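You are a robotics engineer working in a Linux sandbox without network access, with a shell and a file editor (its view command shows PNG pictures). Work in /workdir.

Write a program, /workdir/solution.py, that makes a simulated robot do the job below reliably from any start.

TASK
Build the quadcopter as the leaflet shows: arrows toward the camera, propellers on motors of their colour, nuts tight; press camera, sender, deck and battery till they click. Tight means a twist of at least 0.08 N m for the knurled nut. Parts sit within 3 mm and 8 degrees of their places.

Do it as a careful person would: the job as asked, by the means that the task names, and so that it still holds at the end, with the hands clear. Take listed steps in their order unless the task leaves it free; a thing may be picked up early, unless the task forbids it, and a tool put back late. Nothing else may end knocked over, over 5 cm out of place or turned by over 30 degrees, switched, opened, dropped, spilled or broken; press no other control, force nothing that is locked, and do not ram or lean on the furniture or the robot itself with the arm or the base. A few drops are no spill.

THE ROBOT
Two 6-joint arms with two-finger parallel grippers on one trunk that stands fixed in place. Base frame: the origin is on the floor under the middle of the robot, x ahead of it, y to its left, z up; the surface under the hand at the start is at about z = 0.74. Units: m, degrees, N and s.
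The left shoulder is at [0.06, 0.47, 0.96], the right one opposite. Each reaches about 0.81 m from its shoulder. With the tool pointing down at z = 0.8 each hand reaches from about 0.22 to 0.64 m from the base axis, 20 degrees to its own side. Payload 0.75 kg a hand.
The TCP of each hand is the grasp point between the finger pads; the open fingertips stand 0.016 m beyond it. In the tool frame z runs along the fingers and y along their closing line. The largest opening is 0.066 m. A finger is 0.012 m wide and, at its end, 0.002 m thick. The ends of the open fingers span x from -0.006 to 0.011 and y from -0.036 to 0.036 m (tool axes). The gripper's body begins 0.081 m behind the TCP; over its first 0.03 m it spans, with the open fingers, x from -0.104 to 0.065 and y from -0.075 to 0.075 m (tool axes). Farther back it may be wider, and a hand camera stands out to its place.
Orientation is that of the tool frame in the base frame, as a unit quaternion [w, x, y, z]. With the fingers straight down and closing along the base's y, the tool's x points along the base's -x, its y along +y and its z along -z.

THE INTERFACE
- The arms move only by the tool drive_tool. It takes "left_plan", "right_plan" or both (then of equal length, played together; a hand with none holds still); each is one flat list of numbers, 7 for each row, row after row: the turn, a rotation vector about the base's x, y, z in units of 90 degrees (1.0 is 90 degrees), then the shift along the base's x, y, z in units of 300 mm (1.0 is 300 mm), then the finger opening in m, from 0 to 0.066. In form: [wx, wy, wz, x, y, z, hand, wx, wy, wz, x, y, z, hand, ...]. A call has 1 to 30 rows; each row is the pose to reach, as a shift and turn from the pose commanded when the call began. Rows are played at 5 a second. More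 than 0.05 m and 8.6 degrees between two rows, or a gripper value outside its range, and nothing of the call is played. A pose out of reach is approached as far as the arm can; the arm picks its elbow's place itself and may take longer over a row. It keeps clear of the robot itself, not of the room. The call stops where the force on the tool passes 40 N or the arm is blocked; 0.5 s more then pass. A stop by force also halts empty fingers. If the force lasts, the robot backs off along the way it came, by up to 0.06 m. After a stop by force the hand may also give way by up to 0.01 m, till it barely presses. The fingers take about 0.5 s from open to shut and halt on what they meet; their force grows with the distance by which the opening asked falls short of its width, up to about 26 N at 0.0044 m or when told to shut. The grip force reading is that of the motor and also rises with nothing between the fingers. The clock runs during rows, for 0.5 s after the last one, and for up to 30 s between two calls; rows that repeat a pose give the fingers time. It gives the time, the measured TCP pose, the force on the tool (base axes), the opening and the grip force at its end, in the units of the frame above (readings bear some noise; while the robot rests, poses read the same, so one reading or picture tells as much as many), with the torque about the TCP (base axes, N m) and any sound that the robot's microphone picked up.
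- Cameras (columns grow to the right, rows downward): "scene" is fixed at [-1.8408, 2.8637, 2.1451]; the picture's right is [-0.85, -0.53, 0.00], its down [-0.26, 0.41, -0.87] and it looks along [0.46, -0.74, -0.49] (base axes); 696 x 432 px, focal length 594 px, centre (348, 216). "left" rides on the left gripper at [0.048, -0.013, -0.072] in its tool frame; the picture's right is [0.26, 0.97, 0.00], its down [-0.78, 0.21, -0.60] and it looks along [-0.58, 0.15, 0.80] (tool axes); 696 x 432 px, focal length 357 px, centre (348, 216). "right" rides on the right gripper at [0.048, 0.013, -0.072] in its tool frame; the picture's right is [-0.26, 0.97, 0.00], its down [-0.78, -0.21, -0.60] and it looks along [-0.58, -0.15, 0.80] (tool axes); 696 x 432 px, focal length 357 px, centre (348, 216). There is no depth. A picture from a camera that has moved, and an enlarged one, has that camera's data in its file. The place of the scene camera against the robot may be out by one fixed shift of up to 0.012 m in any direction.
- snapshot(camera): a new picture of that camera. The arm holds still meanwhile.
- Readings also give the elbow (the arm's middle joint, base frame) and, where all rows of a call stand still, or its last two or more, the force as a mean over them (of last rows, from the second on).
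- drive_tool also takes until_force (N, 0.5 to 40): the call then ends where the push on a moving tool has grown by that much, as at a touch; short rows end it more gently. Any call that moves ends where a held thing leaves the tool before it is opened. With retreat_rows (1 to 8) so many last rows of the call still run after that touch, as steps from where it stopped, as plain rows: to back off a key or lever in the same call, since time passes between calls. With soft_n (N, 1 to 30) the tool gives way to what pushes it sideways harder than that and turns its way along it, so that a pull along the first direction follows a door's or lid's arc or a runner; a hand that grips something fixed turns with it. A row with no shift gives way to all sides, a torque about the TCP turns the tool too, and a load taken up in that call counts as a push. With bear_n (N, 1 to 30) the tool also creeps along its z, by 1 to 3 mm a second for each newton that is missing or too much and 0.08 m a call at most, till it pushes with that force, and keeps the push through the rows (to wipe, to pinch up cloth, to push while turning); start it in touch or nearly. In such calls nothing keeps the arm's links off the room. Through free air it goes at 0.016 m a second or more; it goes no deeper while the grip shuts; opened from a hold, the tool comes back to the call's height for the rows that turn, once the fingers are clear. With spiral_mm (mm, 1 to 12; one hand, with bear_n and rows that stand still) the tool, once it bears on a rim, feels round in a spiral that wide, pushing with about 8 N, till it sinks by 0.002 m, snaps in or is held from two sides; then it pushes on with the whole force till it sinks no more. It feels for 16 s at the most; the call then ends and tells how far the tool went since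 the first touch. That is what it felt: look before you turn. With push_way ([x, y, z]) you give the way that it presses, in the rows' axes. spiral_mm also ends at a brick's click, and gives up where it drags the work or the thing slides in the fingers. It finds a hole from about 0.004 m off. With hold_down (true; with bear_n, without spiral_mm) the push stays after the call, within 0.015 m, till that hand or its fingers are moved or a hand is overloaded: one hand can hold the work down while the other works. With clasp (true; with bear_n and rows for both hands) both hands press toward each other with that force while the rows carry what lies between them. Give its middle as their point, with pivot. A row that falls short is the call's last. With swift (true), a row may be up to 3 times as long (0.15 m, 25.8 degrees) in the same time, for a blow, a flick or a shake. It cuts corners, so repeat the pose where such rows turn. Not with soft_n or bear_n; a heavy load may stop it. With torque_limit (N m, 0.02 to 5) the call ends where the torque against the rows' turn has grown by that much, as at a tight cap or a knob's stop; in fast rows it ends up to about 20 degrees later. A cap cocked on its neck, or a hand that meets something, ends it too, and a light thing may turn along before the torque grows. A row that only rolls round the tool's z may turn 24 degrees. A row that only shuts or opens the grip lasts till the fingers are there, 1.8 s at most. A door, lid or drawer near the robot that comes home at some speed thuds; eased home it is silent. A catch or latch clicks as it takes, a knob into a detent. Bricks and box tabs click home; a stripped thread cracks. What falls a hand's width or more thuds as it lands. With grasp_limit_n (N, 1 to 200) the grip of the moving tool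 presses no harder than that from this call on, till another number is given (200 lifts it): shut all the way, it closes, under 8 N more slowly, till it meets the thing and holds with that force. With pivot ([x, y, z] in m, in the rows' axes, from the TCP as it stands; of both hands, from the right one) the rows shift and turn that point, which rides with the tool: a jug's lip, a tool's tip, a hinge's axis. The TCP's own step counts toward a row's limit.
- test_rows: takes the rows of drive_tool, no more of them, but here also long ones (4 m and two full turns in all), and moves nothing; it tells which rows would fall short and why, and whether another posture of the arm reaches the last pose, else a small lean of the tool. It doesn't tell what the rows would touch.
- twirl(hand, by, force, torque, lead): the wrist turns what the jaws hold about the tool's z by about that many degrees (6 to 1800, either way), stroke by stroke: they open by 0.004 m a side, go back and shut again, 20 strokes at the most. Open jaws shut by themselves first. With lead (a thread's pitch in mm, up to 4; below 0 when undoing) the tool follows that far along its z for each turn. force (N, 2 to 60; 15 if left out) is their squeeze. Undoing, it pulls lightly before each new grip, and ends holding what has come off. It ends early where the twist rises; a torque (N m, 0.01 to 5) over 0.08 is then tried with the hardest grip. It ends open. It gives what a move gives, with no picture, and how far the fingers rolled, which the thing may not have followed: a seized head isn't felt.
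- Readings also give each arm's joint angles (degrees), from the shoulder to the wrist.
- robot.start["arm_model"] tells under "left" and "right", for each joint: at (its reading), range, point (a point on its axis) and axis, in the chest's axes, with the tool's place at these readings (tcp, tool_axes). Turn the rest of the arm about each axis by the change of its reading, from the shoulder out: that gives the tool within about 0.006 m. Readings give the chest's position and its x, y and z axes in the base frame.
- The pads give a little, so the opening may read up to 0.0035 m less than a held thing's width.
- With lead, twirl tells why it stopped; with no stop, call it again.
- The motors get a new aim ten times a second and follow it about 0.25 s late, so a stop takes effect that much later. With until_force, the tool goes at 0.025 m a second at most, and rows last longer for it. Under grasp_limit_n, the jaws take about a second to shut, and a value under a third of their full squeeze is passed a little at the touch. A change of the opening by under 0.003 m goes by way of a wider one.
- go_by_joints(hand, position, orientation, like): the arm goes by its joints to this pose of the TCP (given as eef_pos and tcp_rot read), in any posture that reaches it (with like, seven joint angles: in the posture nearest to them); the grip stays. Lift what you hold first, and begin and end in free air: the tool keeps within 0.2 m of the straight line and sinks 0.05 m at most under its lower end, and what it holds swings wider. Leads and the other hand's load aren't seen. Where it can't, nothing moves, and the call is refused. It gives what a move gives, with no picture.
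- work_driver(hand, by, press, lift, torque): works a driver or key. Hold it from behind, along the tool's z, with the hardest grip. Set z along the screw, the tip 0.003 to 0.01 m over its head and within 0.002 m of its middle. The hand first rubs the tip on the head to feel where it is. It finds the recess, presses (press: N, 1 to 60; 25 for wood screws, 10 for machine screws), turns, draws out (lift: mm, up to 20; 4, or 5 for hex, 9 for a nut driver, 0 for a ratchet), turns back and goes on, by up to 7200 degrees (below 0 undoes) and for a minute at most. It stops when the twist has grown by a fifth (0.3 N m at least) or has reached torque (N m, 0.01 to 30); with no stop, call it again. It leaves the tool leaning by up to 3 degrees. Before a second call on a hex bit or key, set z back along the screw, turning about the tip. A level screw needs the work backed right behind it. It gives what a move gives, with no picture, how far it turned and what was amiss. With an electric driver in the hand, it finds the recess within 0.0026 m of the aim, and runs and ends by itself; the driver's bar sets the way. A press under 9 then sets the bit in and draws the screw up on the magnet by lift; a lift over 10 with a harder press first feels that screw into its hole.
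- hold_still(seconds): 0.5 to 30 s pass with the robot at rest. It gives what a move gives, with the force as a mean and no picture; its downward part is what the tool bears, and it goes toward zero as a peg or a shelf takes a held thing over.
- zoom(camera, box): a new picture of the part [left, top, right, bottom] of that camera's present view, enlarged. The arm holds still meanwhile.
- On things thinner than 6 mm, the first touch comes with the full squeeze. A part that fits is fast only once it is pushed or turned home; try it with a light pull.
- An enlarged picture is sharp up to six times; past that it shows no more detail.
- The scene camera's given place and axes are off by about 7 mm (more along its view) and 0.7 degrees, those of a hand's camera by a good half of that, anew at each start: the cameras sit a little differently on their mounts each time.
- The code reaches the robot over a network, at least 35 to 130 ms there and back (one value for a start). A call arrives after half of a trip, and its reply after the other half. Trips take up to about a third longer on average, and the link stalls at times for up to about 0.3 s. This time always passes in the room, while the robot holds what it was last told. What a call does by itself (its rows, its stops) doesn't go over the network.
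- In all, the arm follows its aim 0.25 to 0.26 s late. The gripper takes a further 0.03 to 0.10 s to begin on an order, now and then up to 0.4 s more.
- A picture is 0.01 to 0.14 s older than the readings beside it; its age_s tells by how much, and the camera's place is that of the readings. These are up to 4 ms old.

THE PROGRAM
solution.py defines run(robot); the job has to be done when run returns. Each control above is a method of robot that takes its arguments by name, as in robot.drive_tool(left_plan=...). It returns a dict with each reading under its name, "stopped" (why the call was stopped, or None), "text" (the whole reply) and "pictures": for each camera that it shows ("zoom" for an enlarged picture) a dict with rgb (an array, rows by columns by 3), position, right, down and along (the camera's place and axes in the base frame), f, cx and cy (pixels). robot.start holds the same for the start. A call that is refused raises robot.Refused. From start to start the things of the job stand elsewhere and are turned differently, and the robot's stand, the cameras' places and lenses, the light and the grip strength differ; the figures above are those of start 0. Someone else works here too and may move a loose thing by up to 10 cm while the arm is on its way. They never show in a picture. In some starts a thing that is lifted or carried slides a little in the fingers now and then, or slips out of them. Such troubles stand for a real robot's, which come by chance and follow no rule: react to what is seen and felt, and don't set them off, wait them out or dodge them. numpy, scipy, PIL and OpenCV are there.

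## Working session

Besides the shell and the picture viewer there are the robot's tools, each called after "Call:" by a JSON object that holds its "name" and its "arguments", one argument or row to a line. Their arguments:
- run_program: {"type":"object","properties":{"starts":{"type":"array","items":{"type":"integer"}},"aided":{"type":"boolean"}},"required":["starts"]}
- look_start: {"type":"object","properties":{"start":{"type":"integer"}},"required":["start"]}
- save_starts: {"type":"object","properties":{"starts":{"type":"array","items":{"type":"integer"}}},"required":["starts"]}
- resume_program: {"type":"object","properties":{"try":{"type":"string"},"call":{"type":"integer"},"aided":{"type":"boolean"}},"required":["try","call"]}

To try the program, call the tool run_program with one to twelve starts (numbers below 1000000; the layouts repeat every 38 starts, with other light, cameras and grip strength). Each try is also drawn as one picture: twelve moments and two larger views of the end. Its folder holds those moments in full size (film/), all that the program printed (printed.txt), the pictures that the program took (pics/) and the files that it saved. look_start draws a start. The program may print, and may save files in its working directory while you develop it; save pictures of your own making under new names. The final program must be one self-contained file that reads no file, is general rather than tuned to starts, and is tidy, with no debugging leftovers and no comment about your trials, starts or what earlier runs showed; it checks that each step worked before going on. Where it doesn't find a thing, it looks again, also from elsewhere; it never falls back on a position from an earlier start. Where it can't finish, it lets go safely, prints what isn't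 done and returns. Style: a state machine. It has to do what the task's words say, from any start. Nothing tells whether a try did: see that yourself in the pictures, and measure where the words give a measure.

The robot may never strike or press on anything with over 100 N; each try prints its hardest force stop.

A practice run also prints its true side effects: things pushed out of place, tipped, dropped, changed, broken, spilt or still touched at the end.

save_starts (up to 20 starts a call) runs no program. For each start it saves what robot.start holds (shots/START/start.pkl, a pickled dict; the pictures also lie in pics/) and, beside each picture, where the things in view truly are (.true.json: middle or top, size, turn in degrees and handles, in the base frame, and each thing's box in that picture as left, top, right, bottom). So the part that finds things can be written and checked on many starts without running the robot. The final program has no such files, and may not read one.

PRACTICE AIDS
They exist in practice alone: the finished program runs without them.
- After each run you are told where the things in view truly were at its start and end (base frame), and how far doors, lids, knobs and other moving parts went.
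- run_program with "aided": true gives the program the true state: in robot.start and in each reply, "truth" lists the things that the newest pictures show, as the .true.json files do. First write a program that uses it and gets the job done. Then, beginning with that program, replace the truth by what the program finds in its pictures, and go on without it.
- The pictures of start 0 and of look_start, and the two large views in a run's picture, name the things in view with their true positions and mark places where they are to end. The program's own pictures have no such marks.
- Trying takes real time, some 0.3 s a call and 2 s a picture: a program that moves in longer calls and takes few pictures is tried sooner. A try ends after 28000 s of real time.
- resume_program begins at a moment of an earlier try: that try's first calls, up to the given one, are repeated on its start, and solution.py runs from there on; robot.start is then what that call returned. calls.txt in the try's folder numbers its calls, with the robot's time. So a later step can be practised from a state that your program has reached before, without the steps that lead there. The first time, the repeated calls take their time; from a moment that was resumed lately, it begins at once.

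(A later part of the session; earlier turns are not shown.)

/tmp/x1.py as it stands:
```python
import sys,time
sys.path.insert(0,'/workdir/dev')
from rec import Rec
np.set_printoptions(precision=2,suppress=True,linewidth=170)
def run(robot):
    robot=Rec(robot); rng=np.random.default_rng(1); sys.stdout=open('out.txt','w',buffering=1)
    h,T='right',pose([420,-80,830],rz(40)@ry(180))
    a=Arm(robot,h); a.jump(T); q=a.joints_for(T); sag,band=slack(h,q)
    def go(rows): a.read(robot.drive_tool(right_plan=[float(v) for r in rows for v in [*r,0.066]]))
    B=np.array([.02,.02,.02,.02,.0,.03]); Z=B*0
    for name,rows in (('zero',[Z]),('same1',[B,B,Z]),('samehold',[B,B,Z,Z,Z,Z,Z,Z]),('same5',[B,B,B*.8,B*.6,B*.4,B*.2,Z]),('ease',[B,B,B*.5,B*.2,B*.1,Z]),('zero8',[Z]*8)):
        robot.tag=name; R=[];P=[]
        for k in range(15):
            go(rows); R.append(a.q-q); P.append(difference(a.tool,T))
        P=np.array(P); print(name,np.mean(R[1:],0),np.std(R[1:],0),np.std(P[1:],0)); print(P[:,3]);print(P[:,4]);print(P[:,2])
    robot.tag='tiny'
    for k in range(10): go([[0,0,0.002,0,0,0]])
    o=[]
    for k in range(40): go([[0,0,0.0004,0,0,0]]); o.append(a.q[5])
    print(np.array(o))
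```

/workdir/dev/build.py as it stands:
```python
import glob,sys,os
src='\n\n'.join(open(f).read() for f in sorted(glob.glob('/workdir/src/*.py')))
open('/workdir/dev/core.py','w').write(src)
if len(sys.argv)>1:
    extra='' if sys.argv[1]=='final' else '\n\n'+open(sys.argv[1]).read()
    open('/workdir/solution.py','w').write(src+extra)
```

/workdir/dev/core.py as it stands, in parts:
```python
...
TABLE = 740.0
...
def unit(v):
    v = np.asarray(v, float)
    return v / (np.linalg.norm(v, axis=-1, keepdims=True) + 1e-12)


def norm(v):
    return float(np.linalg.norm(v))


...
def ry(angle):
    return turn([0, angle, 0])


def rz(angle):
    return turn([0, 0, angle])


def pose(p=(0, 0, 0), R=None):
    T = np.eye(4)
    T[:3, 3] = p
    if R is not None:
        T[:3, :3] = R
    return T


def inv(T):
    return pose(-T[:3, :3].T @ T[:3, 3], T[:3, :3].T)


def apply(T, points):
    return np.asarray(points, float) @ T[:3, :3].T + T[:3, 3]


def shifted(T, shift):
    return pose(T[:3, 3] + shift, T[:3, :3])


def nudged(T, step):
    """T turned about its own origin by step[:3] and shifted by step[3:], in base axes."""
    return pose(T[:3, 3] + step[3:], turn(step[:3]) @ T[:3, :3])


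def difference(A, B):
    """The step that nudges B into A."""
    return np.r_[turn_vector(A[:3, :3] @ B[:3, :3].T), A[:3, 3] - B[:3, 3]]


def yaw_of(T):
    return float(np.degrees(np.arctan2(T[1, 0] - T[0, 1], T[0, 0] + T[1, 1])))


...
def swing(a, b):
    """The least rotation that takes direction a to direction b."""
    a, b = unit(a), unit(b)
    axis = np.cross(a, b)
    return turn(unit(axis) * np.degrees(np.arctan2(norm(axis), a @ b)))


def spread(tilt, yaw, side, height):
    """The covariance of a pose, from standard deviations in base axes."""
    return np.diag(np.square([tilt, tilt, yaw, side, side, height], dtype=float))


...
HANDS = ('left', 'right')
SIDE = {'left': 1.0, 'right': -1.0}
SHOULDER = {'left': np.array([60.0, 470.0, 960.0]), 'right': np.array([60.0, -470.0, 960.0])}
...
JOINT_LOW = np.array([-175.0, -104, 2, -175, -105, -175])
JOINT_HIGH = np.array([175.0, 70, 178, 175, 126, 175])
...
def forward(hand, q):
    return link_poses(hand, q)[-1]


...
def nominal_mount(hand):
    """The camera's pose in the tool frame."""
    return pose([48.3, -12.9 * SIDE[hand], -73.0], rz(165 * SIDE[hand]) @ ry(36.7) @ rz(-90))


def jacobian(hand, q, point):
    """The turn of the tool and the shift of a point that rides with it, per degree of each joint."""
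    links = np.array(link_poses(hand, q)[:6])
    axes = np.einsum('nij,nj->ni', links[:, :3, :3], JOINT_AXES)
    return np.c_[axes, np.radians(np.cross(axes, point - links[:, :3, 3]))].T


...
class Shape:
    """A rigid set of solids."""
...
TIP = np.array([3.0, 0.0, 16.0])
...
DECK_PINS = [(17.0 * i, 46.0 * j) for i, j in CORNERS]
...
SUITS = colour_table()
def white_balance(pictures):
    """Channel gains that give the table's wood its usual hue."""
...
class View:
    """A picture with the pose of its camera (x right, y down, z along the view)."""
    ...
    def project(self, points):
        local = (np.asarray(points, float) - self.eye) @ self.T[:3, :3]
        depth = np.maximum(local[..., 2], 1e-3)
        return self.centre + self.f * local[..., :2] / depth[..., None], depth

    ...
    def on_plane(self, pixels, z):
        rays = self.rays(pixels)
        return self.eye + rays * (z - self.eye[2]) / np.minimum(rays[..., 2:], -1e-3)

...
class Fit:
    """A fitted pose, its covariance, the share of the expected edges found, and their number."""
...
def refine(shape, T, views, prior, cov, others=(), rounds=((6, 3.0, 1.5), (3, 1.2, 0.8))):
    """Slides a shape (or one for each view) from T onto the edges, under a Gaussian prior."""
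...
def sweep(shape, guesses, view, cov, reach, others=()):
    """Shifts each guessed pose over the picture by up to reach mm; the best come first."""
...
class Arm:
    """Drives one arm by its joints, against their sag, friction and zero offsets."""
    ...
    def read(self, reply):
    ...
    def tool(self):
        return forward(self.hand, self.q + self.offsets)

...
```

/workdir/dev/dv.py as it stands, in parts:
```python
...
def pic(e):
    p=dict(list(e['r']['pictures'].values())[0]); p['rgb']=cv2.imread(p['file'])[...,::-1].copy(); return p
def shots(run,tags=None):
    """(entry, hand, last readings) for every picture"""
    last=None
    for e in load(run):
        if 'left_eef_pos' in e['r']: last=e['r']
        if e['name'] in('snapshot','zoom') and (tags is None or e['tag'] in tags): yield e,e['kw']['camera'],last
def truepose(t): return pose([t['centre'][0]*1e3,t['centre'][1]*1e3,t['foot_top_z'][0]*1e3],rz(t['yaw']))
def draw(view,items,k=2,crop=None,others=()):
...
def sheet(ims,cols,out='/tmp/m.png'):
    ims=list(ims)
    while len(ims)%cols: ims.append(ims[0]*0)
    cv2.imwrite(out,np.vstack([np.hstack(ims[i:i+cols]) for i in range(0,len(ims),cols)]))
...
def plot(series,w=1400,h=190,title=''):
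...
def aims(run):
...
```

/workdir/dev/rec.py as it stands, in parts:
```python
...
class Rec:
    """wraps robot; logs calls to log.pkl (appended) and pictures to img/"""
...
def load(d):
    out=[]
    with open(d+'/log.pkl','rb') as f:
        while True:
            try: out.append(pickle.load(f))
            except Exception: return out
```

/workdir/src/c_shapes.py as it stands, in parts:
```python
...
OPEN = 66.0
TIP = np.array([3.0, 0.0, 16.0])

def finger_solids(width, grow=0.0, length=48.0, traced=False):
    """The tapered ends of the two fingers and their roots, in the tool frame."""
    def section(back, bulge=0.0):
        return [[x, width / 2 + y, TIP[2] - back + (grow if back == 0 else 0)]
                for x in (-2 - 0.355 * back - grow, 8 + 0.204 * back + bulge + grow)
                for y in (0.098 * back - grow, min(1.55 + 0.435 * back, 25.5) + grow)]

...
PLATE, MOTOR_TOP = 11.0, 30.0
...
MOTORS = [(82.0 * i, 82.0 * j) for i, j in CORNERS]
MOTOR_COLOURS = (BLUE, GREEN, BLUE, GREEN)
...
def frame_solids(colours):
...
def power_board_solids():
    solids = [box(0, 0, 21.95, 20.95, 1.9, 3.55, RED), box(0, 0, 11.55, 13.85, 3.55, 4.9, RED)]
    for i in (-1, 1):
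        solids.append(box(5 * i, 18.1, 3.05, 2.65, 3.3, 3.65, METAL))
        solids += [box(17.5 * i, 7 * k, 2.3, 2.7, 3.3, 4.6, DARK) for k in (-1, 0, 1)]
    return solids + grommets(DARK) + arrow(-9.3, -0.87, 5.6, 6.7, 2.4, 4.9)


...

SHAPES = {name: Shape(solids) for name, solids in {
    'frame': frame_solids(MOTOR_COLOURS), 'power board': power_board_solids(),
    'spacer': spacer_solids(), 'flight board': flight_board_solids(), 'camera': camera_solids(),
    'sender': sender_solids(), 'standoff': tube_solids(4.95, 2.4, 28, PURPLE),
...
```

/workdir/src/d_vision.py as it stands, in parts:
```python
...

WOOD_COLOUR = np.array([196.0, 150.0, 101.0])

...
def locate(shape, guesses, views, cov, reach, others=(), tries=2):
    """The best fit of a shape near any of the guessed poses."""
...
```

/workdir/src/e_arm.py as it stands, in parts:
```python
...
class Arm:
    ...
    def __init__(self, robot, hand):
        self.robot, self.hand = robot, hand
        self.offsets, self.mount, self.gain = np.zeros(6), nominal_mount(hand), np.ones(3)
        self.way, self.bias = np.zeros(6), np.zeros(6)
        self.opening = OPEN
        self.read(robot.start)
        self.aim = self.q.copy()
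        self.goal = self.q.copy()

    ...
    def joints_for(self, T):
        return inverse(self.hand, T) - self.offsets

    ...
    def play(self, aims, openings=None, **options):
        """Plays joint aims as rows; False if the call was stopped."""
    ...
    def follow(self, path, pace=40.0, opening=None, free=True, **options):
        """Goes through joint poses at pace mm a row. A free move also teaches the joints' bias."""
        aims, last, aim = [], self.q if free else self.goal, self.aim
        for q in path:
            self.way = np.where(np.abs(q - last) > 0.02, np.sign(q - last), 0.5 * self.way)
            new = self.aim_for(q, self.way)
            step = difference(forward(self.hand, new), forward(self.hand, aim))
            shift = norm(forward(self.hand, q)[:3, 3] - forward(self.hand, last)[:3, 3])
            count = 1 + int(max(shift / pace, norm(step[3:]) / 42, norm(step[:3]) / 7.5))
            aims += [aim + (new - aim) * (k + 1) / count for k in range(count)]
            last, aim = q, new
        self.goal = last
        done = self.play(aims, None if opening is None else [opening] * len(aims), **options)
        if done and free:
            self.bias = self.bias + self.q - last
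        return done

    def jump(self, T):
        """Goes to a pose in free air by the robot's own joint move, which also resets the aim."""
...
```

Call:
{"name": "run_program", "arguments": {
  "starts": [1],
  "aided": true
}}

```text
start 1: the program ran to its end; ended at 198 s after 141 calls; force stops 0; side effects: none; picture: runs/011_start1/film.png
truly, at the start (base frame, m): quadcopter frame middle [0.378, -0.119, 0.763], turned -95.0 degrees; red power board middle [0.36, 0.115, 0.754], turned 0.0 degrees; orange stack spacer middle [0.43, 0.115, 0.753], turned -90.0 degrees; blue flight board middle [0.5, 0.115, 0.754], turned -90.0 degrees; purple standoff middle [0.279, 0.207, 0.754], turned 54.0 degrees; purple standoff middle [0.425, 0.064, 0.758], turned 77.0 degrees; purple standoff middle [0.316, 0.111, 0.758], turned -157.0 degrees; blue propeller middle [0.374, -0.451, 0.756], turned -77.0 degrees; green propeller middle [0.505, -0.436, 0.756], turned -88.0 degrees; blue propeller middle [0.57, -0.428, 0.756], turned -79.0 degrees; green propeller middle [0.439, -0.443, 0.756], turned -90.0 degrees; silver video sender middle [0.413, 0.328, 0.762], turned 4.0 degrees; top deck middle [0.564, -0.013, 0.746], turned -51.0 degrees; yellow flight battery middle [0.496, 0.185, 0.759], turned -61.0 degrees; knurled nut middle [0.501, -0.272, 0.746], turned 170.0 degrees; knurled nut middle [0.488, -0.337, 0.75], turned 83.0 degrees
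truly, at the end (base frame, m): quadcopter frame middle [0.378, -0.119, 0.763], turned -95.0 degrees; red power board middle [0.36, 0.115, 0.754], turned 0.0 degrees; orange stack spacer middle [0.43, 0.115, 0.753], turned -90.0 degrees; blue flight board middle [0.5, 0.115, 0.754], turned -90.0 degrees; purple standoff middle [0.279, 0.207, 0.754], turned 54.0 degrees; purple standoff middle [0.425, 0.064, 0.758], turned 77.0 degrees; purple standoff middle [0.316, 0.111, 0.758], turned -157.0 degrees; silver video sender middle [0.413, 0.328, 0.762], turned 4.0 degrees; top deck middle [0.564, -0.013, 0.746], turned -51.0 degrees; yellow flight battery middle [0.496, 0.185, 0.759], turned -61.0 degrees; knurled nut middle [0.55, -0.166, 0.746], turned 71.0 degrees; grey electronics tray middle [0.455, 0.185, 0.747], turned -90.0 degrees; quadcopter leaflet middle [0.75, -0.092, 0.873], turned -91.0 degrees; grey propeller tray middle [0.469, -0.415, 0.749], turned -83.0 degrees
```

```bash
cd /workdir; cat runs/011*/out.txt
```

```text
zero [ 0.18  0.21 -0.48  0.09  0.24 -0.09] [0.01 0.05 0.09 0.   0.03 0.  ] [0.04 0.04 0.01 0.22 0.34 0.06]
[-1.39 -1.05 -0.91 -0.83 -0.76 -0.59 -0.52 -0.62 -0.64 -0.49 -0.42 -0.42 -0.36 -0.36 -0.26]
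[1.71 1.61 1.76 1.84 1.91 2.08 2.15 2.32 2.39 2.46 2.52 2.52 2.58 2.58 2.68]
[0.26 0.23 0.23 0.23 0.23 0.23 0.23 0.24 0.25 0.24 0.24 0.24 0.24 0.24 0.24]
same1 [ 0.03  0.35 -0.71  0.46 -0.07 -0.63] [0.07 0.02 0.26 0.13 0.22 0.18] [0.1  0.14 0.12 0.57 0.7  1.36]
[0.61 1.14 1.24 0.52 1.88 1.71 0.78 1.29 0.75 0.14 0.51 0.3  0.03 0.16 1.19]
[4.02 3.33 4.16 2.62 4.49 4.08 3.83 3.7  4.6  3.41 4.59 2.86 3.17 2.57 2.88]
[0.46 0.46 0.39 0.45 0.72 0.67 0.63 0.63 0.58 0.41 0.42 0.56 0.43 0.32 0.4 ]
samehold [ 0.06  0.45 -0.69  0.36 -0.17 -0.58] [0.1  0.02 0.17 0.1  0.15 0.16] [0.08 0.08 0.14 0.62 0.8  0.8 ]
[ 1.73  1.58  1.88  1.07  0.67  1.53  1.3   1.23  0.12  0.82  1.18  0.93  0.4  -0.49  0.28]
[3.07 3.19 2.23 4.16 3.54 3.64 3.35 1.52 3.24 3.76 4.   4.03 3.75 4.66 4.35]
[0.27 0.59 0.34 0.4  0.52 0.35 0.32 0.39 0.56 0.35 0.78 0.67 0.62 0.57 0.63]
same5 [-0.1   0.56 -0.77  0.48 -0.05 -0.68] [0.07 0.03 0.27 0.14 0.22 0.19] [0.12 0.09 0.13 0.47 0.72 1.41]
[3.58 0.86 1.57 1.69 1.27 2.61 1.84 1.84 1.96 1.3  1.32 1.35 1.89 0.66 1.68]
[2.99 2.01 3.   2.44 3.24 4.01 2.56 3.45 2.08 2.49 1.85 3.28 3.02 1.36 1.81]
[0.27 0.48 0.18 0.41 0.6  0.33 0.54 0.48 0.37 0.53 0.44 0.15 0.51 0.35 0.27]
ease [-0.08  0.61 -0.83  0.41 -0.01 -0.59] [0.08 0.01 0.21 0.1  0.23 0.21] [0.12 0.11 0.14 0.6  0.57 0.98]
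[1.61 2.28 2.9  1.57 0.69 1.7  1.25 1.22 0.71 2.15 1.49 2.36 1.44 1.95 1.47]
[2.22 2.72 2.85 1.83 2.84 2.68 2.32 3.05 2.77 3.18 1.13 3.43 2.74 2.13 2.8 ]
[0.46 0.35 0.48 0.44 0.31 0.07 0.47 0.44 0.3  0.61 0.51 0.17 0.23 0.42 0.29]
zero8 [-0.01  0.56 -0.23  0.34 -0.55 -0.39] [0.02 0.02 0.08 0.05 0.04 0.  ] [0.05 0.02 0.04 0.21 0.14 0.2 ]
[1.31 1.07 0.77 0.6  0.58 0.49 0.5  0.37 0.37 0.28 0.28 0.28 0.36 0.35 0.35]
[2.65 2.48 2.25 2.07 2.15 2.15 2.06 1.97 1.97 1.97 1.97 1.97 1.96 2.04 2.04]
[0.29 0.19 0.22 0.22 0.23 0.23 0.23 0.29 0.29 0.3  0.3  0.3  0.29 0.3  0.3 ]
[5.4 5.4 5.4 5.4 5.4 5.4 5.4 5.  5.  5.  5.  5.  5.  4.8 4.8 4.8 4.8 4.8 4.8 4.8 4.8 4.8 4.5 4.5 4.4 4.4 4.4 4.4 4.4 4.4 4.2 4.2 4.2 4.2 4.2 4.2 4.2 4.2 4.2 4.2]
```

```bash
cd /workdir; cat > /tmp/t.py <<'E'
import sys; sys.path.insert(0,'/workdir/dev')
from dv import *
for tag in ('zero','same1','zero8','tiny'):
    D=[(q-a,e['r']) for e,h,a,q in aims('runs/011_start1') if e['tag']==tag]
    F=np.array([d[1]['right_contact_force']+d[1]['right_wrist_torque'] for d in D]); print(tag,F.mean(0),F.std(0))
Q=np.array([d[0] for d in D]);P=np.array([d[1]['right_eef_pos'] for d in D])*1e3
sheet([plot(list((Q-Q[0]).T[:3])),plot(list((Q-Q[0]).T[3:])),plot(list((P-P[0]).T))],1)
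E
python /tmp/t.py
```

```text
zero [-3.03 -3.58  0.71 -0.04  0.08 -0.02] [0.92 0.96 0.51 0.02 0.02 0.02]
same1 [ 2.13  2.59  0.99 -0.06  0.1  -0.02] [0.79 0.71 0.47 0.02 0.03 0.02]
zero8 [ 1.05  0.86  0.33 -0.02  0.05 -0.  ] [1.   0.88 0.44 0.02 0.03 0.02]
tiny [-0.44 -0.46  0.07 -0.    0.04 -0.01] [2.21 2.26 0.64 0.06 0.1  0.02]
```

View /tmp/m.png

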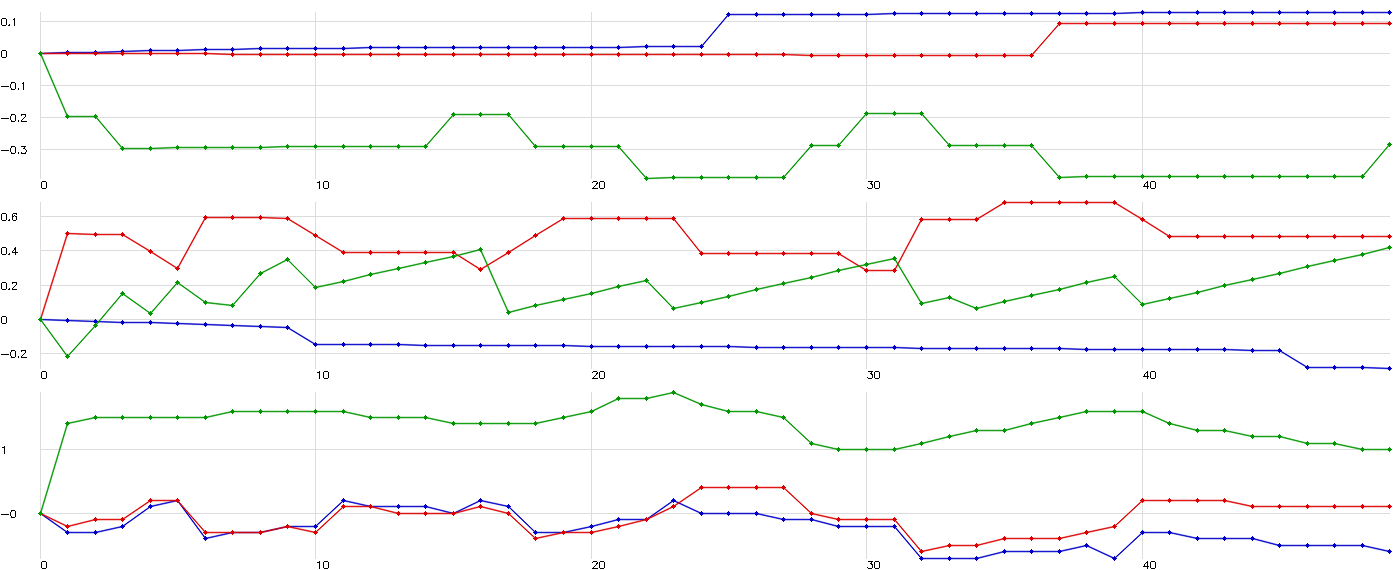

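```bash
cd /workdir
cat > src/f_find.py <<'E'
# ---------------------------------------------------------------------------- finding things

class Blob:
    """A patch of one colour, measured as if it lay flat at height z."""

    def __init__(self, view, contour, z):
        flat = view.on_plane(contour, z)[:, :2].astype(np.float32)
        middle, sides, angle = cv2.minAreaRect(flat)
        self.middle = np.r_[middle, z]
        self.length, self.width = max(sides), min(sides)
        self.yaw = angle + 90 * (sides[1] > sides[0])


def blobs(view, material, z, close=5):
    mask = (SUITS[material][view.colour] > 0.5).astype(np.uint8)
    mask = cv2.morphologyEx(mask, cv2.MORPH_OPEN, np.ones((2, 2), np.uint8))
    mask = cv2.morphologyEx(mask, cv2.MORPH_CLOSE, np.ones((close, close), np.uint8))
    contours = cv2.findContours(mask, cv2.RETR_EXTERNAL, cv2.CHAIN_APPROX_SIMPLE)[0]
    found = [Blob(view, c[:, 0] - 0.5, z) for c in contours if cv2.contourArea(c) > 12]
    return [b for b in found if 200 < b.middle[0] < 850 and abs(b.middle[1]) < 750]


def fit_points(view, T, points, pixels, cov):
    """The pose near T that puts points of a shape on their pixels, and its misfit."""
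    prior, stiffness = T, np.linalg.inv(cov)
    for _ in range(4):
        here = view.project(apply(T, points))[0].ravel()
        J = np.array([view.project(apply(nudged(T, 0.01 * step), points))[0].ravel() - here
                      for step in np.eye(6)]).T / 0.01 / 1.5
        miss, back = (np.ravel(pixels) - here) / 1.5, difference(prior, T)
        T = nudged(T, np.linalg.solve(J.T @ J + stiffness, J.T @ miss + stiffness @ back))
    return T, miss @ miss + back @ stiffness @ back


def find_frame(view, cov):
    """The frame's pose from its motors and its orange cradle, and the colours of its motors."""
    motors = [(b.middle, colour) for colour in (BLUE, GREEN)
              for b in blobs(view, colour, TABLE + MOTOR_TOP - 1)
              if 20 < b.width and b.length < min(42, 1.45 * b.width)]
    cradles = [b.middle for b in blobs(view, ORANGE, TABLE + 15, 9) if 12 < b.length < 45]
    marks = np.array([(x, y, MOTOR_TOP - 1) for x, y in MOTORS] + [(0, -64, 15)])
    guesses = {}
    for (a, _), (b, _) in itertools.combinations(motors, 2):
        for i, j in itertools.permutations(range(4), 2):
            if abs(norm(b - a) / norm(marks[j] - marks[i]) - 1) > 0.2:
                continue
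            R = swing(marks[j] - marks[i], b - a)
            T = pose((a + b - R @ (marks[i] + marks[j])) / 2, R)
            places = apply(T, marks)
            match = tuple((k, n) for k in range(4) for n, (p, _) in enumerate(motors)
                          if norm(p - places[k]) < 28)
            swapped = {motors[n][1] != MOTOR_COLOURS[k] for k, n in match}
            if len(swapped) == 1 and any(norm(c - places[4]) < 25 for c in cradles):
                pixels = view.project([motors[n][0] for _, n in match])[0]
                T, misfit = fit_points(view, T, marks[[k for k, _ in match]], pixels, cov)
                guesses[match] = misfit - 30 * len(match), T, swapped.pop()
    best = Fit(np.eye(4), cov), False
    for _, T, swapped in sorted(guesses.values(), key=lambda guess: guess[0])[:2]:
        fit = refine(FRAMES[swapped], T, [view], T, cov,
                     rounds=((10, 6, 3), (6, 3, 1.5), (3, 1.2, 0.8)))
        if fit.quality > best[0].quality:
            best = fit, swapped
    return best


def find_mount(hand, picture):
    """The camera's true pose in the tool frame, from the outline of the open fingers."""
    fingers = Shape(finger_solids(OPEN, 0, 40, True) + finger_solids(OPEN, -0.01))
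    view = View(picture, nominal_mount(hand), white_balance([picture['rgb']]))
    cov = spread(0.3, 0.3, 4, 4)
    guess = sweep(fingers, [pose(view.T[:3, 2] * d) for d in (-6, 0, 6)], view, cov, 10)[0][1]
    fit = refine(fingers, guess, [view], pose(), cov,
                 rounds=((14, 7, 3), (6, 3, 1.5), (3, 1.2, 0.8)))
    return fit.quality, inv(fit.T) @ view.T
E
python - <<'E'
import re
p='/workdir/src/c_shapes.py'; s=open(p).read()
s=s.replace("""SHAPES = {name: Shape(solids) for name, solids in {
    'frame': frame_solids(MOTOR_COLOURS), 'power board': power_board_solids(),
""","""FRAMES = [Shape(frame_solids(colours)) for colours in (MOTOR_COLOURS, MOTOR_COLOURS[::-1])]
SHAPES = {name: Shape(solids) for name, solids in {
    'power board': power_board_solids(),
""")
s=s.replace("TIP = np.array([3.0, 0.0, 16.0])","TIP = np.array([3.5, 0.0, 16.0])").replace("for x in (-2 - 0.355 * back - grow, 8 + 0.204","for x in (-1.5 - 0.355 * back - grow, 8.5 + 0.204")
open(p,'w').write(s)
E
cat > src/g_calib.py <<'E'
# ---------------------------------------------------------------------------- calibration

class Calibration:
    """Finds the joints' zero offsets that make all sightings of the frame agree."""

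    def __init__(self, arms):
        self.arms, self.sightings, self.places = arms, [], []

    def new_place(self, T):
        self.places.append(np.array([yaw_of(T), T[0, 3], T[1, 3]]))

    def add(self, view, fit):
        weight = np.linalg.cholesky(np.linalg.inv(4 * fit.cov + spread(0.15, 0.15, 0.35, 0.35))).T
        self.sightings.append((view.hand, view.q, inv(view.T) @ fit.T, weight,
                               len(self.places) - 1))

    def place(self, index=-1):
        yaw, x, y = self.places[index]
        return pose([x, y, TABLE], rz(yaw))

    def solve(self):
        size = 12 + 3 * len(self.places)
        stiffness = np.r_[np.tile([1.0, 1, 1, 2.5, 2.5, 2.5], 2) ** -2, np.full(size - 12, 1e-6)]
        for tolerance in (1e3, 1e3, 30, 10, 5, 5):
            offsets = np.concatenate([self.arms[hand].offsets for hand in HANDS])
            H, pull = np.diag(stiffness), -stiffness * np.r_[offsets, np.zeros(size - 12)]
            self.misses = []
            for hand, q, seen, weight, index in self.sightings:
                arm, first = self.arms[hand], 6 * HANDS.index(hand)
                T = forward(hand, q + arm.offsets) @ arm.mount @ seen
                J = np.zeros((6, size))
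                J[:, first:first + 6] = jacobian(hand, q + arm.offsets, T[:3, 3])
                J[2:5, 12 + 3 * index:15 + 3 * index] = -np.eye(3)
                self.misses.append(difference(self.place(index), T))
                J, miss = weight @ J, weight @ self.misses[-1]
                trust = 1 / (1 + miss @ miss / tolerance ** 2)
                H, pull = H + trust * J.T @ J, pull + trust * J.T @ miss
            step = np.linalg.solve(H, pull)
            for hand, change in zip(HANDS, step[:12].reshape(2, 6)):
                self.arms[hand].offsets = self.arms[hand].offsets + change
            self.places = list(self.places + step[12:].reshape(-1, 3))
        self.doubt = np.sqrt(np.diag(np.linalg.inv(H)))[:12].reshape(2, 6)
E
python dev/build.py; cat >> dev/dv.py <<'E'
class FakeRobot:
    def __init__(s,run):
        s.start=dict(load(run)[0]['r'])
        for p in s.start['pictures'].values(): p['rgb']=cv2.imread(p['file'])[...,::-1].copy()
E
cat > /tmp/t.py <<'E'
import sys; sys.path.insert(0,'/workdir/dev')
from dv import *
for s in (0,23,29):
    run=f'runs/007_start{s}'; R=FakeRobot(run); arms={h:Arm(R,h) for h in HANDS}; C=Calibration(arms)
    for h in HANDS: ql,arms[h].mount=find_mount(h,R.start['pictures'][h]); arms[h].gain=white_balance([R.start['pictures'][h]['rgb']]); print(round(ql,2),end=' ')
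    for tag in ('survey','calib'):
        t0=time.time(); Q=[]
        for e,h,r in shots(run,[tag]):
            a=arms[h]; a.read(r); v=View(pic(e),a.tool@a.mount,a.gain,[(Shape(finger_solids(66,.8)),a.tool)]); v.hand,v.q=h,a.q
            f,sw=find_frame(v,spread(3,10,50,10)); Q.append(f.quality+10*sw)
            if f.quality>.3:
                if not C.places: C.new_place(f.T)
                C.add(v,f)
        C.solve(); print(tag,np.array(Q),round(time.time()-t0,1)); print(arms['left'].offsets,arms['right'].offsets,C.places[0]); print('  sd',C.doubt.ravel(),np.std(C.misses,0))
    print([t for t in R.start['truth'] if 'frame' in t['name']][0]['centre'])
E
python /tmp/t.py
```

```text
0.86 0.97 survey [0.   0.   0.   0.   0.47 0.   0.49 0.   0.   0.   0.   0.   0.   0.56] 0.7
[-0.47  0.59 -0.47  2.2  -0.26 -0.39] [ 1.43  0.42  0.07 -3.8  -1.29 -3.69] [ 75.71 448.56  54.82]
  sd [0.34 0.28 0.39 0.24 0.24 0.31 0.29 0.47 0.86 0.31 0.56 0.65] [0.48 0.19 0.01 0.18 0.34 0.38]
calib [0.51 0.   0.   0.52 0.55 0.56 0.5  0.58 0.55 0.47 0.55 0.52 0.51 0.37 0.54 0.55 0.   0.57 0.52 0.56 0.63 0.58 0.   0.65 0.62 0.57 0.63 0.66 0.64 0.62 0.62 0.59 0.61
 0.64 0.   0.   0.62 0.59 0.59 0.63] 4.2
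[-0.56  0.15  0.03  1.75 -0.31 -0.99] [ 1.53  0.43 -0.29 -3.73 -0.68 -4.41] [ 76.32 445.39  56.  ]
  sd [0.04 0.05 0.09 0.03 0.05 0.06 0.04 0.06 0.11 0.03 0.06 0.06] [0.34 0.17 0.1  0.37 0.37 0.5 ]
[0.445, 0.056, 0.763]
0.87 0.97 survey [0.   0.   0.   0.   0.   0.   0.57 0.   0.   0.   0.   0.   0.   0.59] 0.8
[ 1.29  0.15  0.06  0.05 -0.96 -2.06] [-0.17  0.2  -0.03  0.55 -3.57  1.58] [-88.97 429.92 -22.97]
  sd [0.36 0.47 0.87 0.45 0.62 1.76 0.38 0.47 0.87 0.39 0.58 1.76] [0.08 0.04 0.   0.   0.01 0.03]
calib [0.   0.   0.62 0.62 0.62 0.   0.53 0.64 0.   0.54 0.   0.6  0.62 0.64 0.56 0.61 0.56 0.62 0.61 0.61 0.56 0.62 0.61 0.62 0.59 0.66 0.   0.62 0.63 0.56 0.64 0.62 0.64
 0.51 0.61 0.   0.61 0.56 0.   0.6 ] 3.8
[ 1.   -0.09  0.22 -0.28 -0.52 -2.43] [ 0.69  0.3  -0.32  0.47 -3.48  1.84] [-88.75 426.23 -20.22]
  sd [0.04 0.08 0.14 0.04 0.07 0.08 0.05 0.06 0.1  0.03 0.06 0.08] [0.2  0.16 0.11 0.61 0.65 0.34]
[0.418, -0.026, 0.763]
0.93 0.94 survey [0.   0.   0.   0.   0.55 0.58 0.55 0.   0.   0.   0.   0.52 0.   0.55] 0.9
[-0.1   0.16 -0.32 -0.8  -2.14 -3.33] [ 0.15  0.53 -0.49 -3.49  0.13 -0.57] [ 98.46 468.8   17.22]
  sd [0.2  0.16 0.27 0.12 0.22 0.15 0.19 0.25 0.35 0.21 0.25 0.3 ] [0.09 0.11 0.23 0.53 0.85 0.78]
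calib [0.   0.62 0.59 0.59 0.57 0.62 0.   0.49 0.61 0.51 0.55 0.58 0.56 0.58 0.59 0.59 0.53 0.58 0.58 0.6  0.53 0.55 0.56 0.57 0.6  0.   0.59 0.58 0.56 0.55 0.55 0.54 0.55
 0.57 0.54 0.49 0.55 0.58 0.56 0.56] 4.0
[-0.49  0.11 -0.16 -0.83 -2.5  -3.32] [ 0.56  0.11  0.15 -3.6   0.11  0.27] [ 98.1  467.1   13.29]
  sd [0.03 0.07 0.11 0.03 0.06 0.05 0.04 0.06 0.11 0.03 0.06 0.05] [0.17 0.09 0.09 0.51 0.49 0.38]
[0.464, 0.019, 0.763]
```

```bash
cd /workdir; python - <<'E'
p='/workdir/src/e_arm.py'; s=open(p).read()
s=s.replace("self.way = np.where(np.abs(q - last) > 0.02, np.sign(q - last), 0.5 * self.way)","self.way = np.clip((q - last) / [0.1, 0.15, 0.4, 0.25, 0.3, 0.4], -1, 1)")
s=s.replace("self.bias = self.bias + self.q - last","self.bias = self.bias + 0.3 * np.clip(self.q - last, -0.6, 0.6)")
s+='''
    def look(self, around=None):
        """A view from the hand's camera, enlarged round some points if any are given."""
        T = self.tool @ self.mount
        if around is None:
            picture = self.robot.snapshot(camera=self.hand)['pictures'][self.hand]
        else:
            local = apply(inv(T), around)
            pixels = PICTURE / 2 + self.f * local[:, :2] / local[:, 2:]
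            size = PICTURE * np.clip((np.ptp(pixels, axis=0) / PICTURE).max() * 1.15, 0.2, 1)
            corner = np.clip((pixels.min(0) + pixels.max(0) - size) / 2, 0, PICTURE - size)
            area = [int(v) for v in (*corner, *corner + size)]
            picture = self.robot.zoom(camera=self.hand, box=area)['pictures']['zoom']
        view = View(picture, T, self.gain, [(Shape(finger_solids(self.width, 0.8)), self.tool)])
        view.hand, view.q = self.hand, self.q
        return view

    def grip(self, opening, **options):
        return self.play([self.aim], [opening], **options)
'''
s=s.replace("self.opening = OPEN\n","self.opening, self.f = OPEN, robot.start['pictures'][hand]['f']\n")
open(p,'w').write(s)
p='/workdir/src/d_vision.py'; s=open(p).read()
s=s.replace("WOOD_COLOUR =","PICTURE = np.array([696, 432])\nWOOD_COLOUR =",1)
open(p,'w').write(s)
E
cat > dev/exp.py <<'E'
import sys,time
sys.path.insert(0,'/workdir/dev')
from rec import Rec
import dv
np.set_printoptions(precision=2,suppress=True,linewidth=170)
NAMES={'power board':'red power board','spacer':'orange stack spacer','flight board':'blue flight board','camera':'white flight camera','sender':'silver video sender','standoff':'purple standoff','deck':'top deck','battery':'yellow flight battery','nut':'knurled nut','blue propeller':'blue propeller','green propeller':'green propeller'}
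ROUND=list(range(0,360,30))
# name: (grasp yaws, tip z, width, symmetries, depth from entry to seat)
INFO={'power board':([0,90,180,270],-.5,44,[0],21),'spacer':([0,90,180,270],1.5,38,[0,90,180,270],15.4),'flight board':([0,90,180,270],-.5,38,[0],10.4),'camera':([0,180],12,19,[0],7.8),'sender':([0,180],8,24,[0,180],4.9),
'standoff':(ROUND,18,10,ROUND,35),'deck':([0,180],6,42,[0,180],7),'battery':([0,180],16,35,[0],9),'nut':(ROUND,4,16.6,ROUND,9),'blue propeller':([0,180],3,14,ROUND,17),'green propeller':([0,180],3,14,ROUND,17)}
class X:
    def __init__(s,robot):
        s.robot=robot=Rec(robot); sys.stdout=open('out.txt','w',buffering=1); s.n=0; s.truth={}
        s.arms={h:Arm(robot,h) for h in HANDS}; s.C=Calibration(s.arms); s.rng=np.random.default_rng(0)
        for h,a in s.arms.items():
            p=robot.start['pictures'][h]; a.mount=find_mount(h,p)[1]; a.gain=white_balance([p['rgb']])
        s.F=dv.truepose([t for t in robot.start['truth'] if 'frame' in t['name']][0])
        for h in HANDS: s.arms[h].jump(pose([330,450*SIDE[h],1050],ry(180)))
    def ok(s,h,T):
        q=s.arms[h].joints_for(T); return np.isfinite(q).all() and (q>JOINT_LOW+5).all() and (q<JOINT_HIGH-3).all() and q[2]>32
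    def save(s,v,items,name):
        cv2.imwrite(f'v{s.n:03d}_{name.replace(" ","")}.jpg',dv.draw(v,items,2)); s.n+=1
    def calibrate(s,h,n=6):
        a=s.arms[h]
        for yaw in np.linspace(-120,120,n):
            for tr in range(300):
                R=rz(yaw-45*SIDE[h]+s.rng.uniform(-20,20))@ry(180-s.rng.uniform(-35,25)); v=R@unit([-.5,.13*SIDE[h],.856]); T=pose(s.F[:3,3]-v*s.rng.uniform(200,260)-R@a.mount[:3,3],R)
                if not s.ok(h,T) or T[2,3]<840 or (T[:3,3]-150*R[:,2])[0]>560: continue
                a.follow([a.joints_for(T)]); v=a.look(); f,_=find_frame(v,spread(3,10,50,10))
                if f.quality>.3:
                    if not s.C.places: s.C.new_place(f.T)
                    s.C.add(v,f); s.C.solve(); s.F=s.C.place()
                break
        print(h,a.offsets,s.C.doubt.ravel(),np.std(s.C.misses,0),len(s.C.misses))
    def line(s,a,T,**kw):
        T0=forward(a.hand,a.goal+a.offsets); d=difference(T,T0); n=1+int(norm(d[3:])/25)
        return a.follow([a.joints_for(nudged(T0,d*(k+1)/n)) for k in range(n)],**kw)
    def travel(s,a,T,**kw):
        A=a.tool; A[2,3]=max(A[2,3],880); B=T.copy(); B[2,3]=max(B[2,3],880)
        for k in range(40):
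            if not s.ok(a.hand,A): A[:2,3]-=unit(A[:2,3]-SHOULDER[a.hand][:2])*2
            if not s.ok(a.hand,B): B[:2,3]-=unit(B[:2,3]-SHOULDER[a.hand][:2])*2
        if not a.follow([a.joints_for(x) for x in(A,B,T)],**kw): print('STOP',a.stopped)
    def state(s,a,t=''):
        extra=[l for l in a.text.split('\n') if not l.startswith(('left','right','chest','time'))]
        print('  ',t,'tip',apply(a.tool,TIP),'F',a.force,'w',round(a.width,1),extra)
    def see(s,a,name,T,yaws=(0,),reach=8):
        v=a.look(); f=locate(SHAPES[name],[T@pose(R=rz(y)) for y in yaws],[v],spread(.4,8,10,.7),reach); s.save(v,[(SHAPES[name],f.T)],name); print('   see',name,round(f.quality,2),difference(f.T,T)); return f.T
    def plan(s,h,name,P,S,x=0):
        yaws,z,w,sym,depth=INFO[name]; best=None
        for y in yaws:
          for pitch in sorted(range(-40,41,5),key=abs):
            R=rz(y)@ry(180-pitch); G=pose(np.array([0,0,z])-R@(TIP*[name!='nut',1,1]),R)
            if not s.ok(h,P@G): continue
            for k in sym:
                B=S@pose(R=rz(k))
                if s.ok(h,s.F@B@G):
                    c=abs(pitch)+.02*abs(s.arms[h].joints_for(P@G)[5])+.02*abs(s.arms[h].joints_for(s.F@B@G)[5])
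                    if best is None or c<best[0]: best=(c,G,B,y,pitch)
        print('PLAN',name,best and best[3:]); return best and best[1:3]
    def pick(s,a,name,P,G,w):
        s.travel(a,shifted(P@G,[0,0,45]),opening=OPEN); P=s.see(a,name,P,(-5,0,5),14); z=P[2,3]
        s.line(a,shifted(P@G,[0,0,14]),opening=min(w+16,66)); P=s.see(a,name,P,reach=3)
        s.line(a,P@G,pace=8)
        for k in range(3):
            e=difference(P@G,a.tool); print('   err',e)
            if norm(e[3:])<.9: break
            s.line(a,P@G)
        P=s.see(a,name,P,reach=2); H=inv(a.tool)@P
        a.grip(0); s.state(a,'shut'); H[1,3]=0; H=s.held(a,name,H)
        s.line(a,shifted(a.tool,[0,0,25]),pace=8); s.state(a,'lifted'); return s.held(a,name,H)
    def held(s,a,name,H,v=None):
        own=v is None; v=v or a.look(); f=locate(SHAPES[name],[a.tool@H],[v],spread(2,2,1,.5),3); print('   held',round(f.quality,2),difference(inv(a.tool)@f.T,H))
        if own: s.save(v,[(SHAPES[name],f.T)],'held')
        return inv(a.tool)@f.T
    def both(s,a,name,H,S,t=''):
        v=a.look(); H=s.held(a,name,H,v); f=locate(FRAMES[0],[s.F],[v],spread(.3,2,3,.7),4,[(SHAPES[name],a.tool@H)]+[(SHAPES[n],s.F@T) for n,T in s.built]); s.save(v,[(SHAPES[name],a.tool@H),(FRAMES[0],f.T)],t)
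        print('   frame',round(f.quality,2),difference(f.T,s.F),'\n   ',t,'OFF',difference(inv(f.T)@a.tool@H,S)); s.F=f.T; return H
    built=[]
    def put(s,h,name,P,S):
        a=s.arms[h]; t0=time.time(); r=s.plan(h,name,P,S); s.robot.tag=name
        if not r: return
        G,S=r; w,depth=INFO[name][2],INFO[name][4]; H=s.pick(a,name,P,G,w)
        at=lambda z:shifted(s.F@S@inv(H),[0,0,z])
        s.travel(a,at(depth+14)); H=s.both(a,name,H,S,'high')
        s.line(a,at(depth+3),pace=8); H=s.both(a,name,H,S,'hover')
        s.line(a,at(depth-4),pace=3,free=False); s.state(a,'enter'); H=s.both(a,name,H,S,'enter')
        if a.tool[2,3]>at(depth-1.5)[2,3]:
            a.play([a.aim]*3,bear_n=8,spiral_mm=3,push_way=[0,0,-1]); s.state(a,'spiral'); H=s.both(a,name,H,S,'spiral')
        else:
            s.line(a,at(-1),pace=5,free=False); s.state(a,'down'); H=s.both(a,name,H,S,'down')
        if name in('camera','sender','deck','battery'):
            for n in (6,12,20):
                a.play([a.aim]*8,bear_n=n,push_way=[0,0,-1]); s.state(a,f'press{n}'); click='click' in a.text; H=s.both(a,name,H,S,'press')
                if click: break
        if name=='nut':
            for k in range(3):
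                a.read(s.robot.twirl(hand=h,by=720,force=15,torque=.1,lead=.8)); s.state(a,'twirl'); v=a.look(); f,_=find_frame(v,spread(3,10,50,10)); s.both(a,name,H,S,'twirl')
                if a.stopped or 'twist' in a.text: break
        a.grip(w+6); s.state(a,'open')
        a.read(s.robot.drive_tool(**{h+'_plan':[v for k in range(1,6) for v in (0,0,0,0,0,k*.04,(w+6)/1e3)]})); s.state(a,'up')
        a.jump(shifted(a.tool,[0,0,3])); a.grip(OPEN); T=s.see(a,name,s.F@S,reach=4); s.built=s.built+[(name,S)]; print('took',time.time()-t0)
    def parts(s,name):
        out=[]
        for e in dv.load('.'):
            for t in e['r'].get('truth',[]):
                if t['name']==NAMES[name]:
                    T=dv.truepose(t)@pose([0,5*(name=='camera'),0])
                    if all(norm(T[:3,3]-o[:3,3])>5 for o in out) and T[2,3]<755: out.append(T)
        return out
    def survey(s,h):
        a=s.arms[h]
        for x,y,yaw,p in ((300,500,0,-20),(460,480,0,-20),(460,300,-10,-20),(300,330,-10,-20),(300,170,-20,-20)):
            a.follow([a.joints_for(pose([x,y*SIDE[h],1000],rz(yaw*SIDE[h])@ry(180-p)))]); a.look()
SEATS=[('power board',pose([0,0,11])),('spacer',pose([0,0,16.6])),('flight board',pose([0,0,21.6])),('camera',pose([0,-64,11])),('sender',pose([0,64,11]))]+[('standoff',pose([x,y,11])) for x,y in DECK_PINS]+[('deck',pose([0,0,39])),('battery',pose([0,0,42]))]
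E
cat dev/exp.py > /tmp/x1.py; cat >> /tmp/x1.py <<'E'
def run(robot):
    x=X(robot)
    if x.F[1,3]>0:
        x.survey('left'); x.calibrate('left'); P={n:x.parts(n) for n in NAMES}
        for n,S in SEATS[:5]:
            if P[n]: x.put('left',n,P[n].pop(0),S)
    else:
        x.survey('right'); x.calibrate('right'); P={n:x.parts(n) for n in NAMES}
        for i in (0,1):
            n=['blue propeller','green propeller'][i]; x.put('right',n,P[n].pop(0),pose([*MOTORS[i],30]))
        for i in (0,1): x.put('right','nut',P['nut'].pop(0),pose([*MOTORS[i],38]))
E
python dev/build.py /tmp/x1.py
```

```text
(no output)
```

Call:
{"name": "run_program", "arguments": {
  "starts": [0,1],
  "aided": true
}}

```text
start 0: the program ran to its end; ended at 175 s after 159 calls; force stops 0; side effects: none; picture: runs/012_start0/film.png
truly, at the start (base frame, m): quadcopter frame middle [0.445, 0.056, 0.763], turned 76.0 degrees; orange stack spacer middle [0.43, 0.265, 0.753], turned -90.0 degrees; blue flight board middle [0.5, 0.265, 0.754], turned -90.0 degrees; purple standoff middle [0.499, 0.497, 0.754], turned -113.0 degrees; purple standoff middle [0.611, 0.346, 0.754], turned -101.0 degrees; blue propeller middle [0.371, -0.297, 0.756], turned -87.0 degrees; green propeller middle [0.503, -0.304, 0.756], turned -98.0 degrees; blue propeller middle [0.569, -0.308, 0.756], turned -89.0 degrees; green propeller middle [0.437, -0.301, 0.756], turned -100.0 degrees; white flight camera middle [0.413, 0.443, 0.754], turned 51.0 degrees; silver video sender middle [0.453, 0.479, 0.762], turned 118.0 degrees; top deck middle [0.51, 0.41, 0.757], turned -90.0 degrees; yellow flight battery middle [0.52, 0.335, 0.759], turned -90.0 degrees; knurled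 nut middle [0.587, -0.17, 0.75], turned -161.0 degrees; knurled nut middle [0.417, -0.168, 0.75], turned 177.0 degrees; knurled nut middle [0.353, -0.096, 0.746], turned 162.0 degrees
truly, at the end (base frame, m): quadcopter frame middle [0.445, 0.059, 0.763], turned 77.0 degrees; red power board middle [0.445, 0.06, 0.754], turned 77.0 degrees; orange stack spacer middle [0.445, 0.059, 0.759], turned -103.0 degrees; blue flight board middle [0.445, 0.06, 0.765], turned 77.0 degrees; purple standoff middle [0.301, 0.059, 0.754], turned -152.0 degrees; blue propeller middle [0.371, -0.297, 0.756], turned -87.0 degrees; green propeller middle [0.503, -0.304, 0.756], turned -98.0 degrees; blue propeller middle [0.569, -0.308, 0.756], turned -89.0 degrees; green propeller middle [0.437, -0.301, 0.756], turned -100.0 degrees; white flight camera middle [0.512, 0.044, 0.762], turned 77.0 degrees; silver video sender middle [0.358, 0.079, 0.755], turned 81.0 degrees; top deck middle [0.525, 0.414, 0.757], turned -91.0 degrees; yellow flight battery middle [0.533, 0.338, 0.759], turned -91.0 degrees; knurled nut middle [0.587, -0.17, 0.75], turned -161.0 degrees; knurled nut middle [0.417, -0.168, 0.75], turned 177.0 degrees; knurled nut middle [0.286, -0.184, 0.746], turned -33.0 degrees

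start 1: the program crashed; ended at 24 s after 21 calls; force stops 0; side effects: none; picture: runs/012_start1/film.png
truly, at the start (base frame, m): quadcopter frame middle [0.378, -0.119, 0.763], turned -95.0 degrees; red power board middle [0.36, 0.115, 0.754], turned 0.0 degrees; orange stack spacer middle [0.43, 0.115, 0.753], turned -90.0 degrees; blue flight board middle [0.5, 0.115, 0.754], turned -90.0 degrees; purple standoff middle [0.279, 0.207, 0.754], turned 54.0 degrees; purple standoff middle [0.425, 0.064, 0.758], turned 77.0 degrees; purple standoff middle [0.316, 0.111, 0.758], turned -157.0 degrees; blue propeller middle [0.374, -0.451, 0.756], turned -77.0 degrees; green propeller middle [0.505, -0.436, 0.756], turned -88.0 degrees; blue propeller middle [0.57, -0.428, 0.756], turned -79.0 degrees; green propeller middle [0.439, -0.443, 0.756], turned -90.0 degrees; silver video sender middle [0.413, 0.328, 0.762], turned 4.0 degrees; top deck middle [0.564, -0.013, 0.746], turned -51.0 degrees; yellow flight battery middle [0.496, 0.185, 0.759], turned -61.0 degrees; knurled nut middle [0.501, -0.272, 0.746], turned 170.0 degrees; knurled nut middle [0.488, -0.337, 0.75], turned 83.0 degrees
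truly, at the end (base frame, m): quadcopter frame middle [0.378, -0.119, 0.763], turned -95.0 degrees; red power board middle [0.36, 0.115, 0.754], turned 0.0 degrees; orange stack spacer middle [0.43, 0.115, 0.753], turned -90.0 degrees; blue flight board middle [0.5, 0.115, 0.754], turned -90.0 degrees; purple standoff middle [0.279, 0.207, 0.754], turned 54.0 degrees; purple standoff middle [0.425, 0.064, 0.758], turned 77.0 degrees; purple standoff middle [0.316, 0.111, 0.758], turned -157.0 degrees; white flight camera middle [0.292, 0.018, 0.75], turned 27.0 degrees; silver video sender middle [0.413, 0.328, 0.762], turned 4.0 degrees; top deck middle [0.564, -0.013, 0.746], turned -51.0 degrees; yellow flight battery middle [0.496, 0.185, 0.759], turned -61.0 degrees; knurled nut middle [0.501, -0.272, 0.746], turned 170.0 degrees; knurled nut middle [0.55, -0.166, 0.746], turned 71.0 degrees; grey electronics tray middle [0.455, 0.185, 0.747], turned -90.0 degrees; grey propeller tray middle [0.469, -0.415, 0.749], turned -83.0 degrees; quadcopter leaflet middle [0.75, -0.092, 0.873], turned -91.0 degrees
Traceback (most recent call last):
  File "solution.py", line 1044, in run
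    x.survey('right'); x.calibrate('right'); P={n:x.parts(n) for n in NAMES}
                       ~~~~~~~~~~~^^^^^^^^^
  File "solution.py", line 950, in calibrate
    a.follow([a.joints_for(T)]); v=a.look(); f,_=find_frame(v,spread(3,10,50,10))
    ~~~~~~~~^^^^^^^^^^^^^^^^^^^
  File "solution.py", line 766, in follow
    done = self.play(aims, None if opening is None else [opening] * len(aims), **options)
  File "solution.py", line 747, in play
    self.read(self.robot.drive_tool(**{self.hand + '_plan': [float(v) for v in rows]},
              ~~~~~~~~~~~~~~~~~~~~~^^^^^^^^^^^^^^^^^^^^^^^^^^^^^^^^^^^^^^^^^^^^^^^^^^^
  File "/workdir/dev/rec.py", line 17, in g
    r=f(**kw); s._log(name,kw,r); return r
Refused: row 1 steps farther than a row can; nothing moved
```

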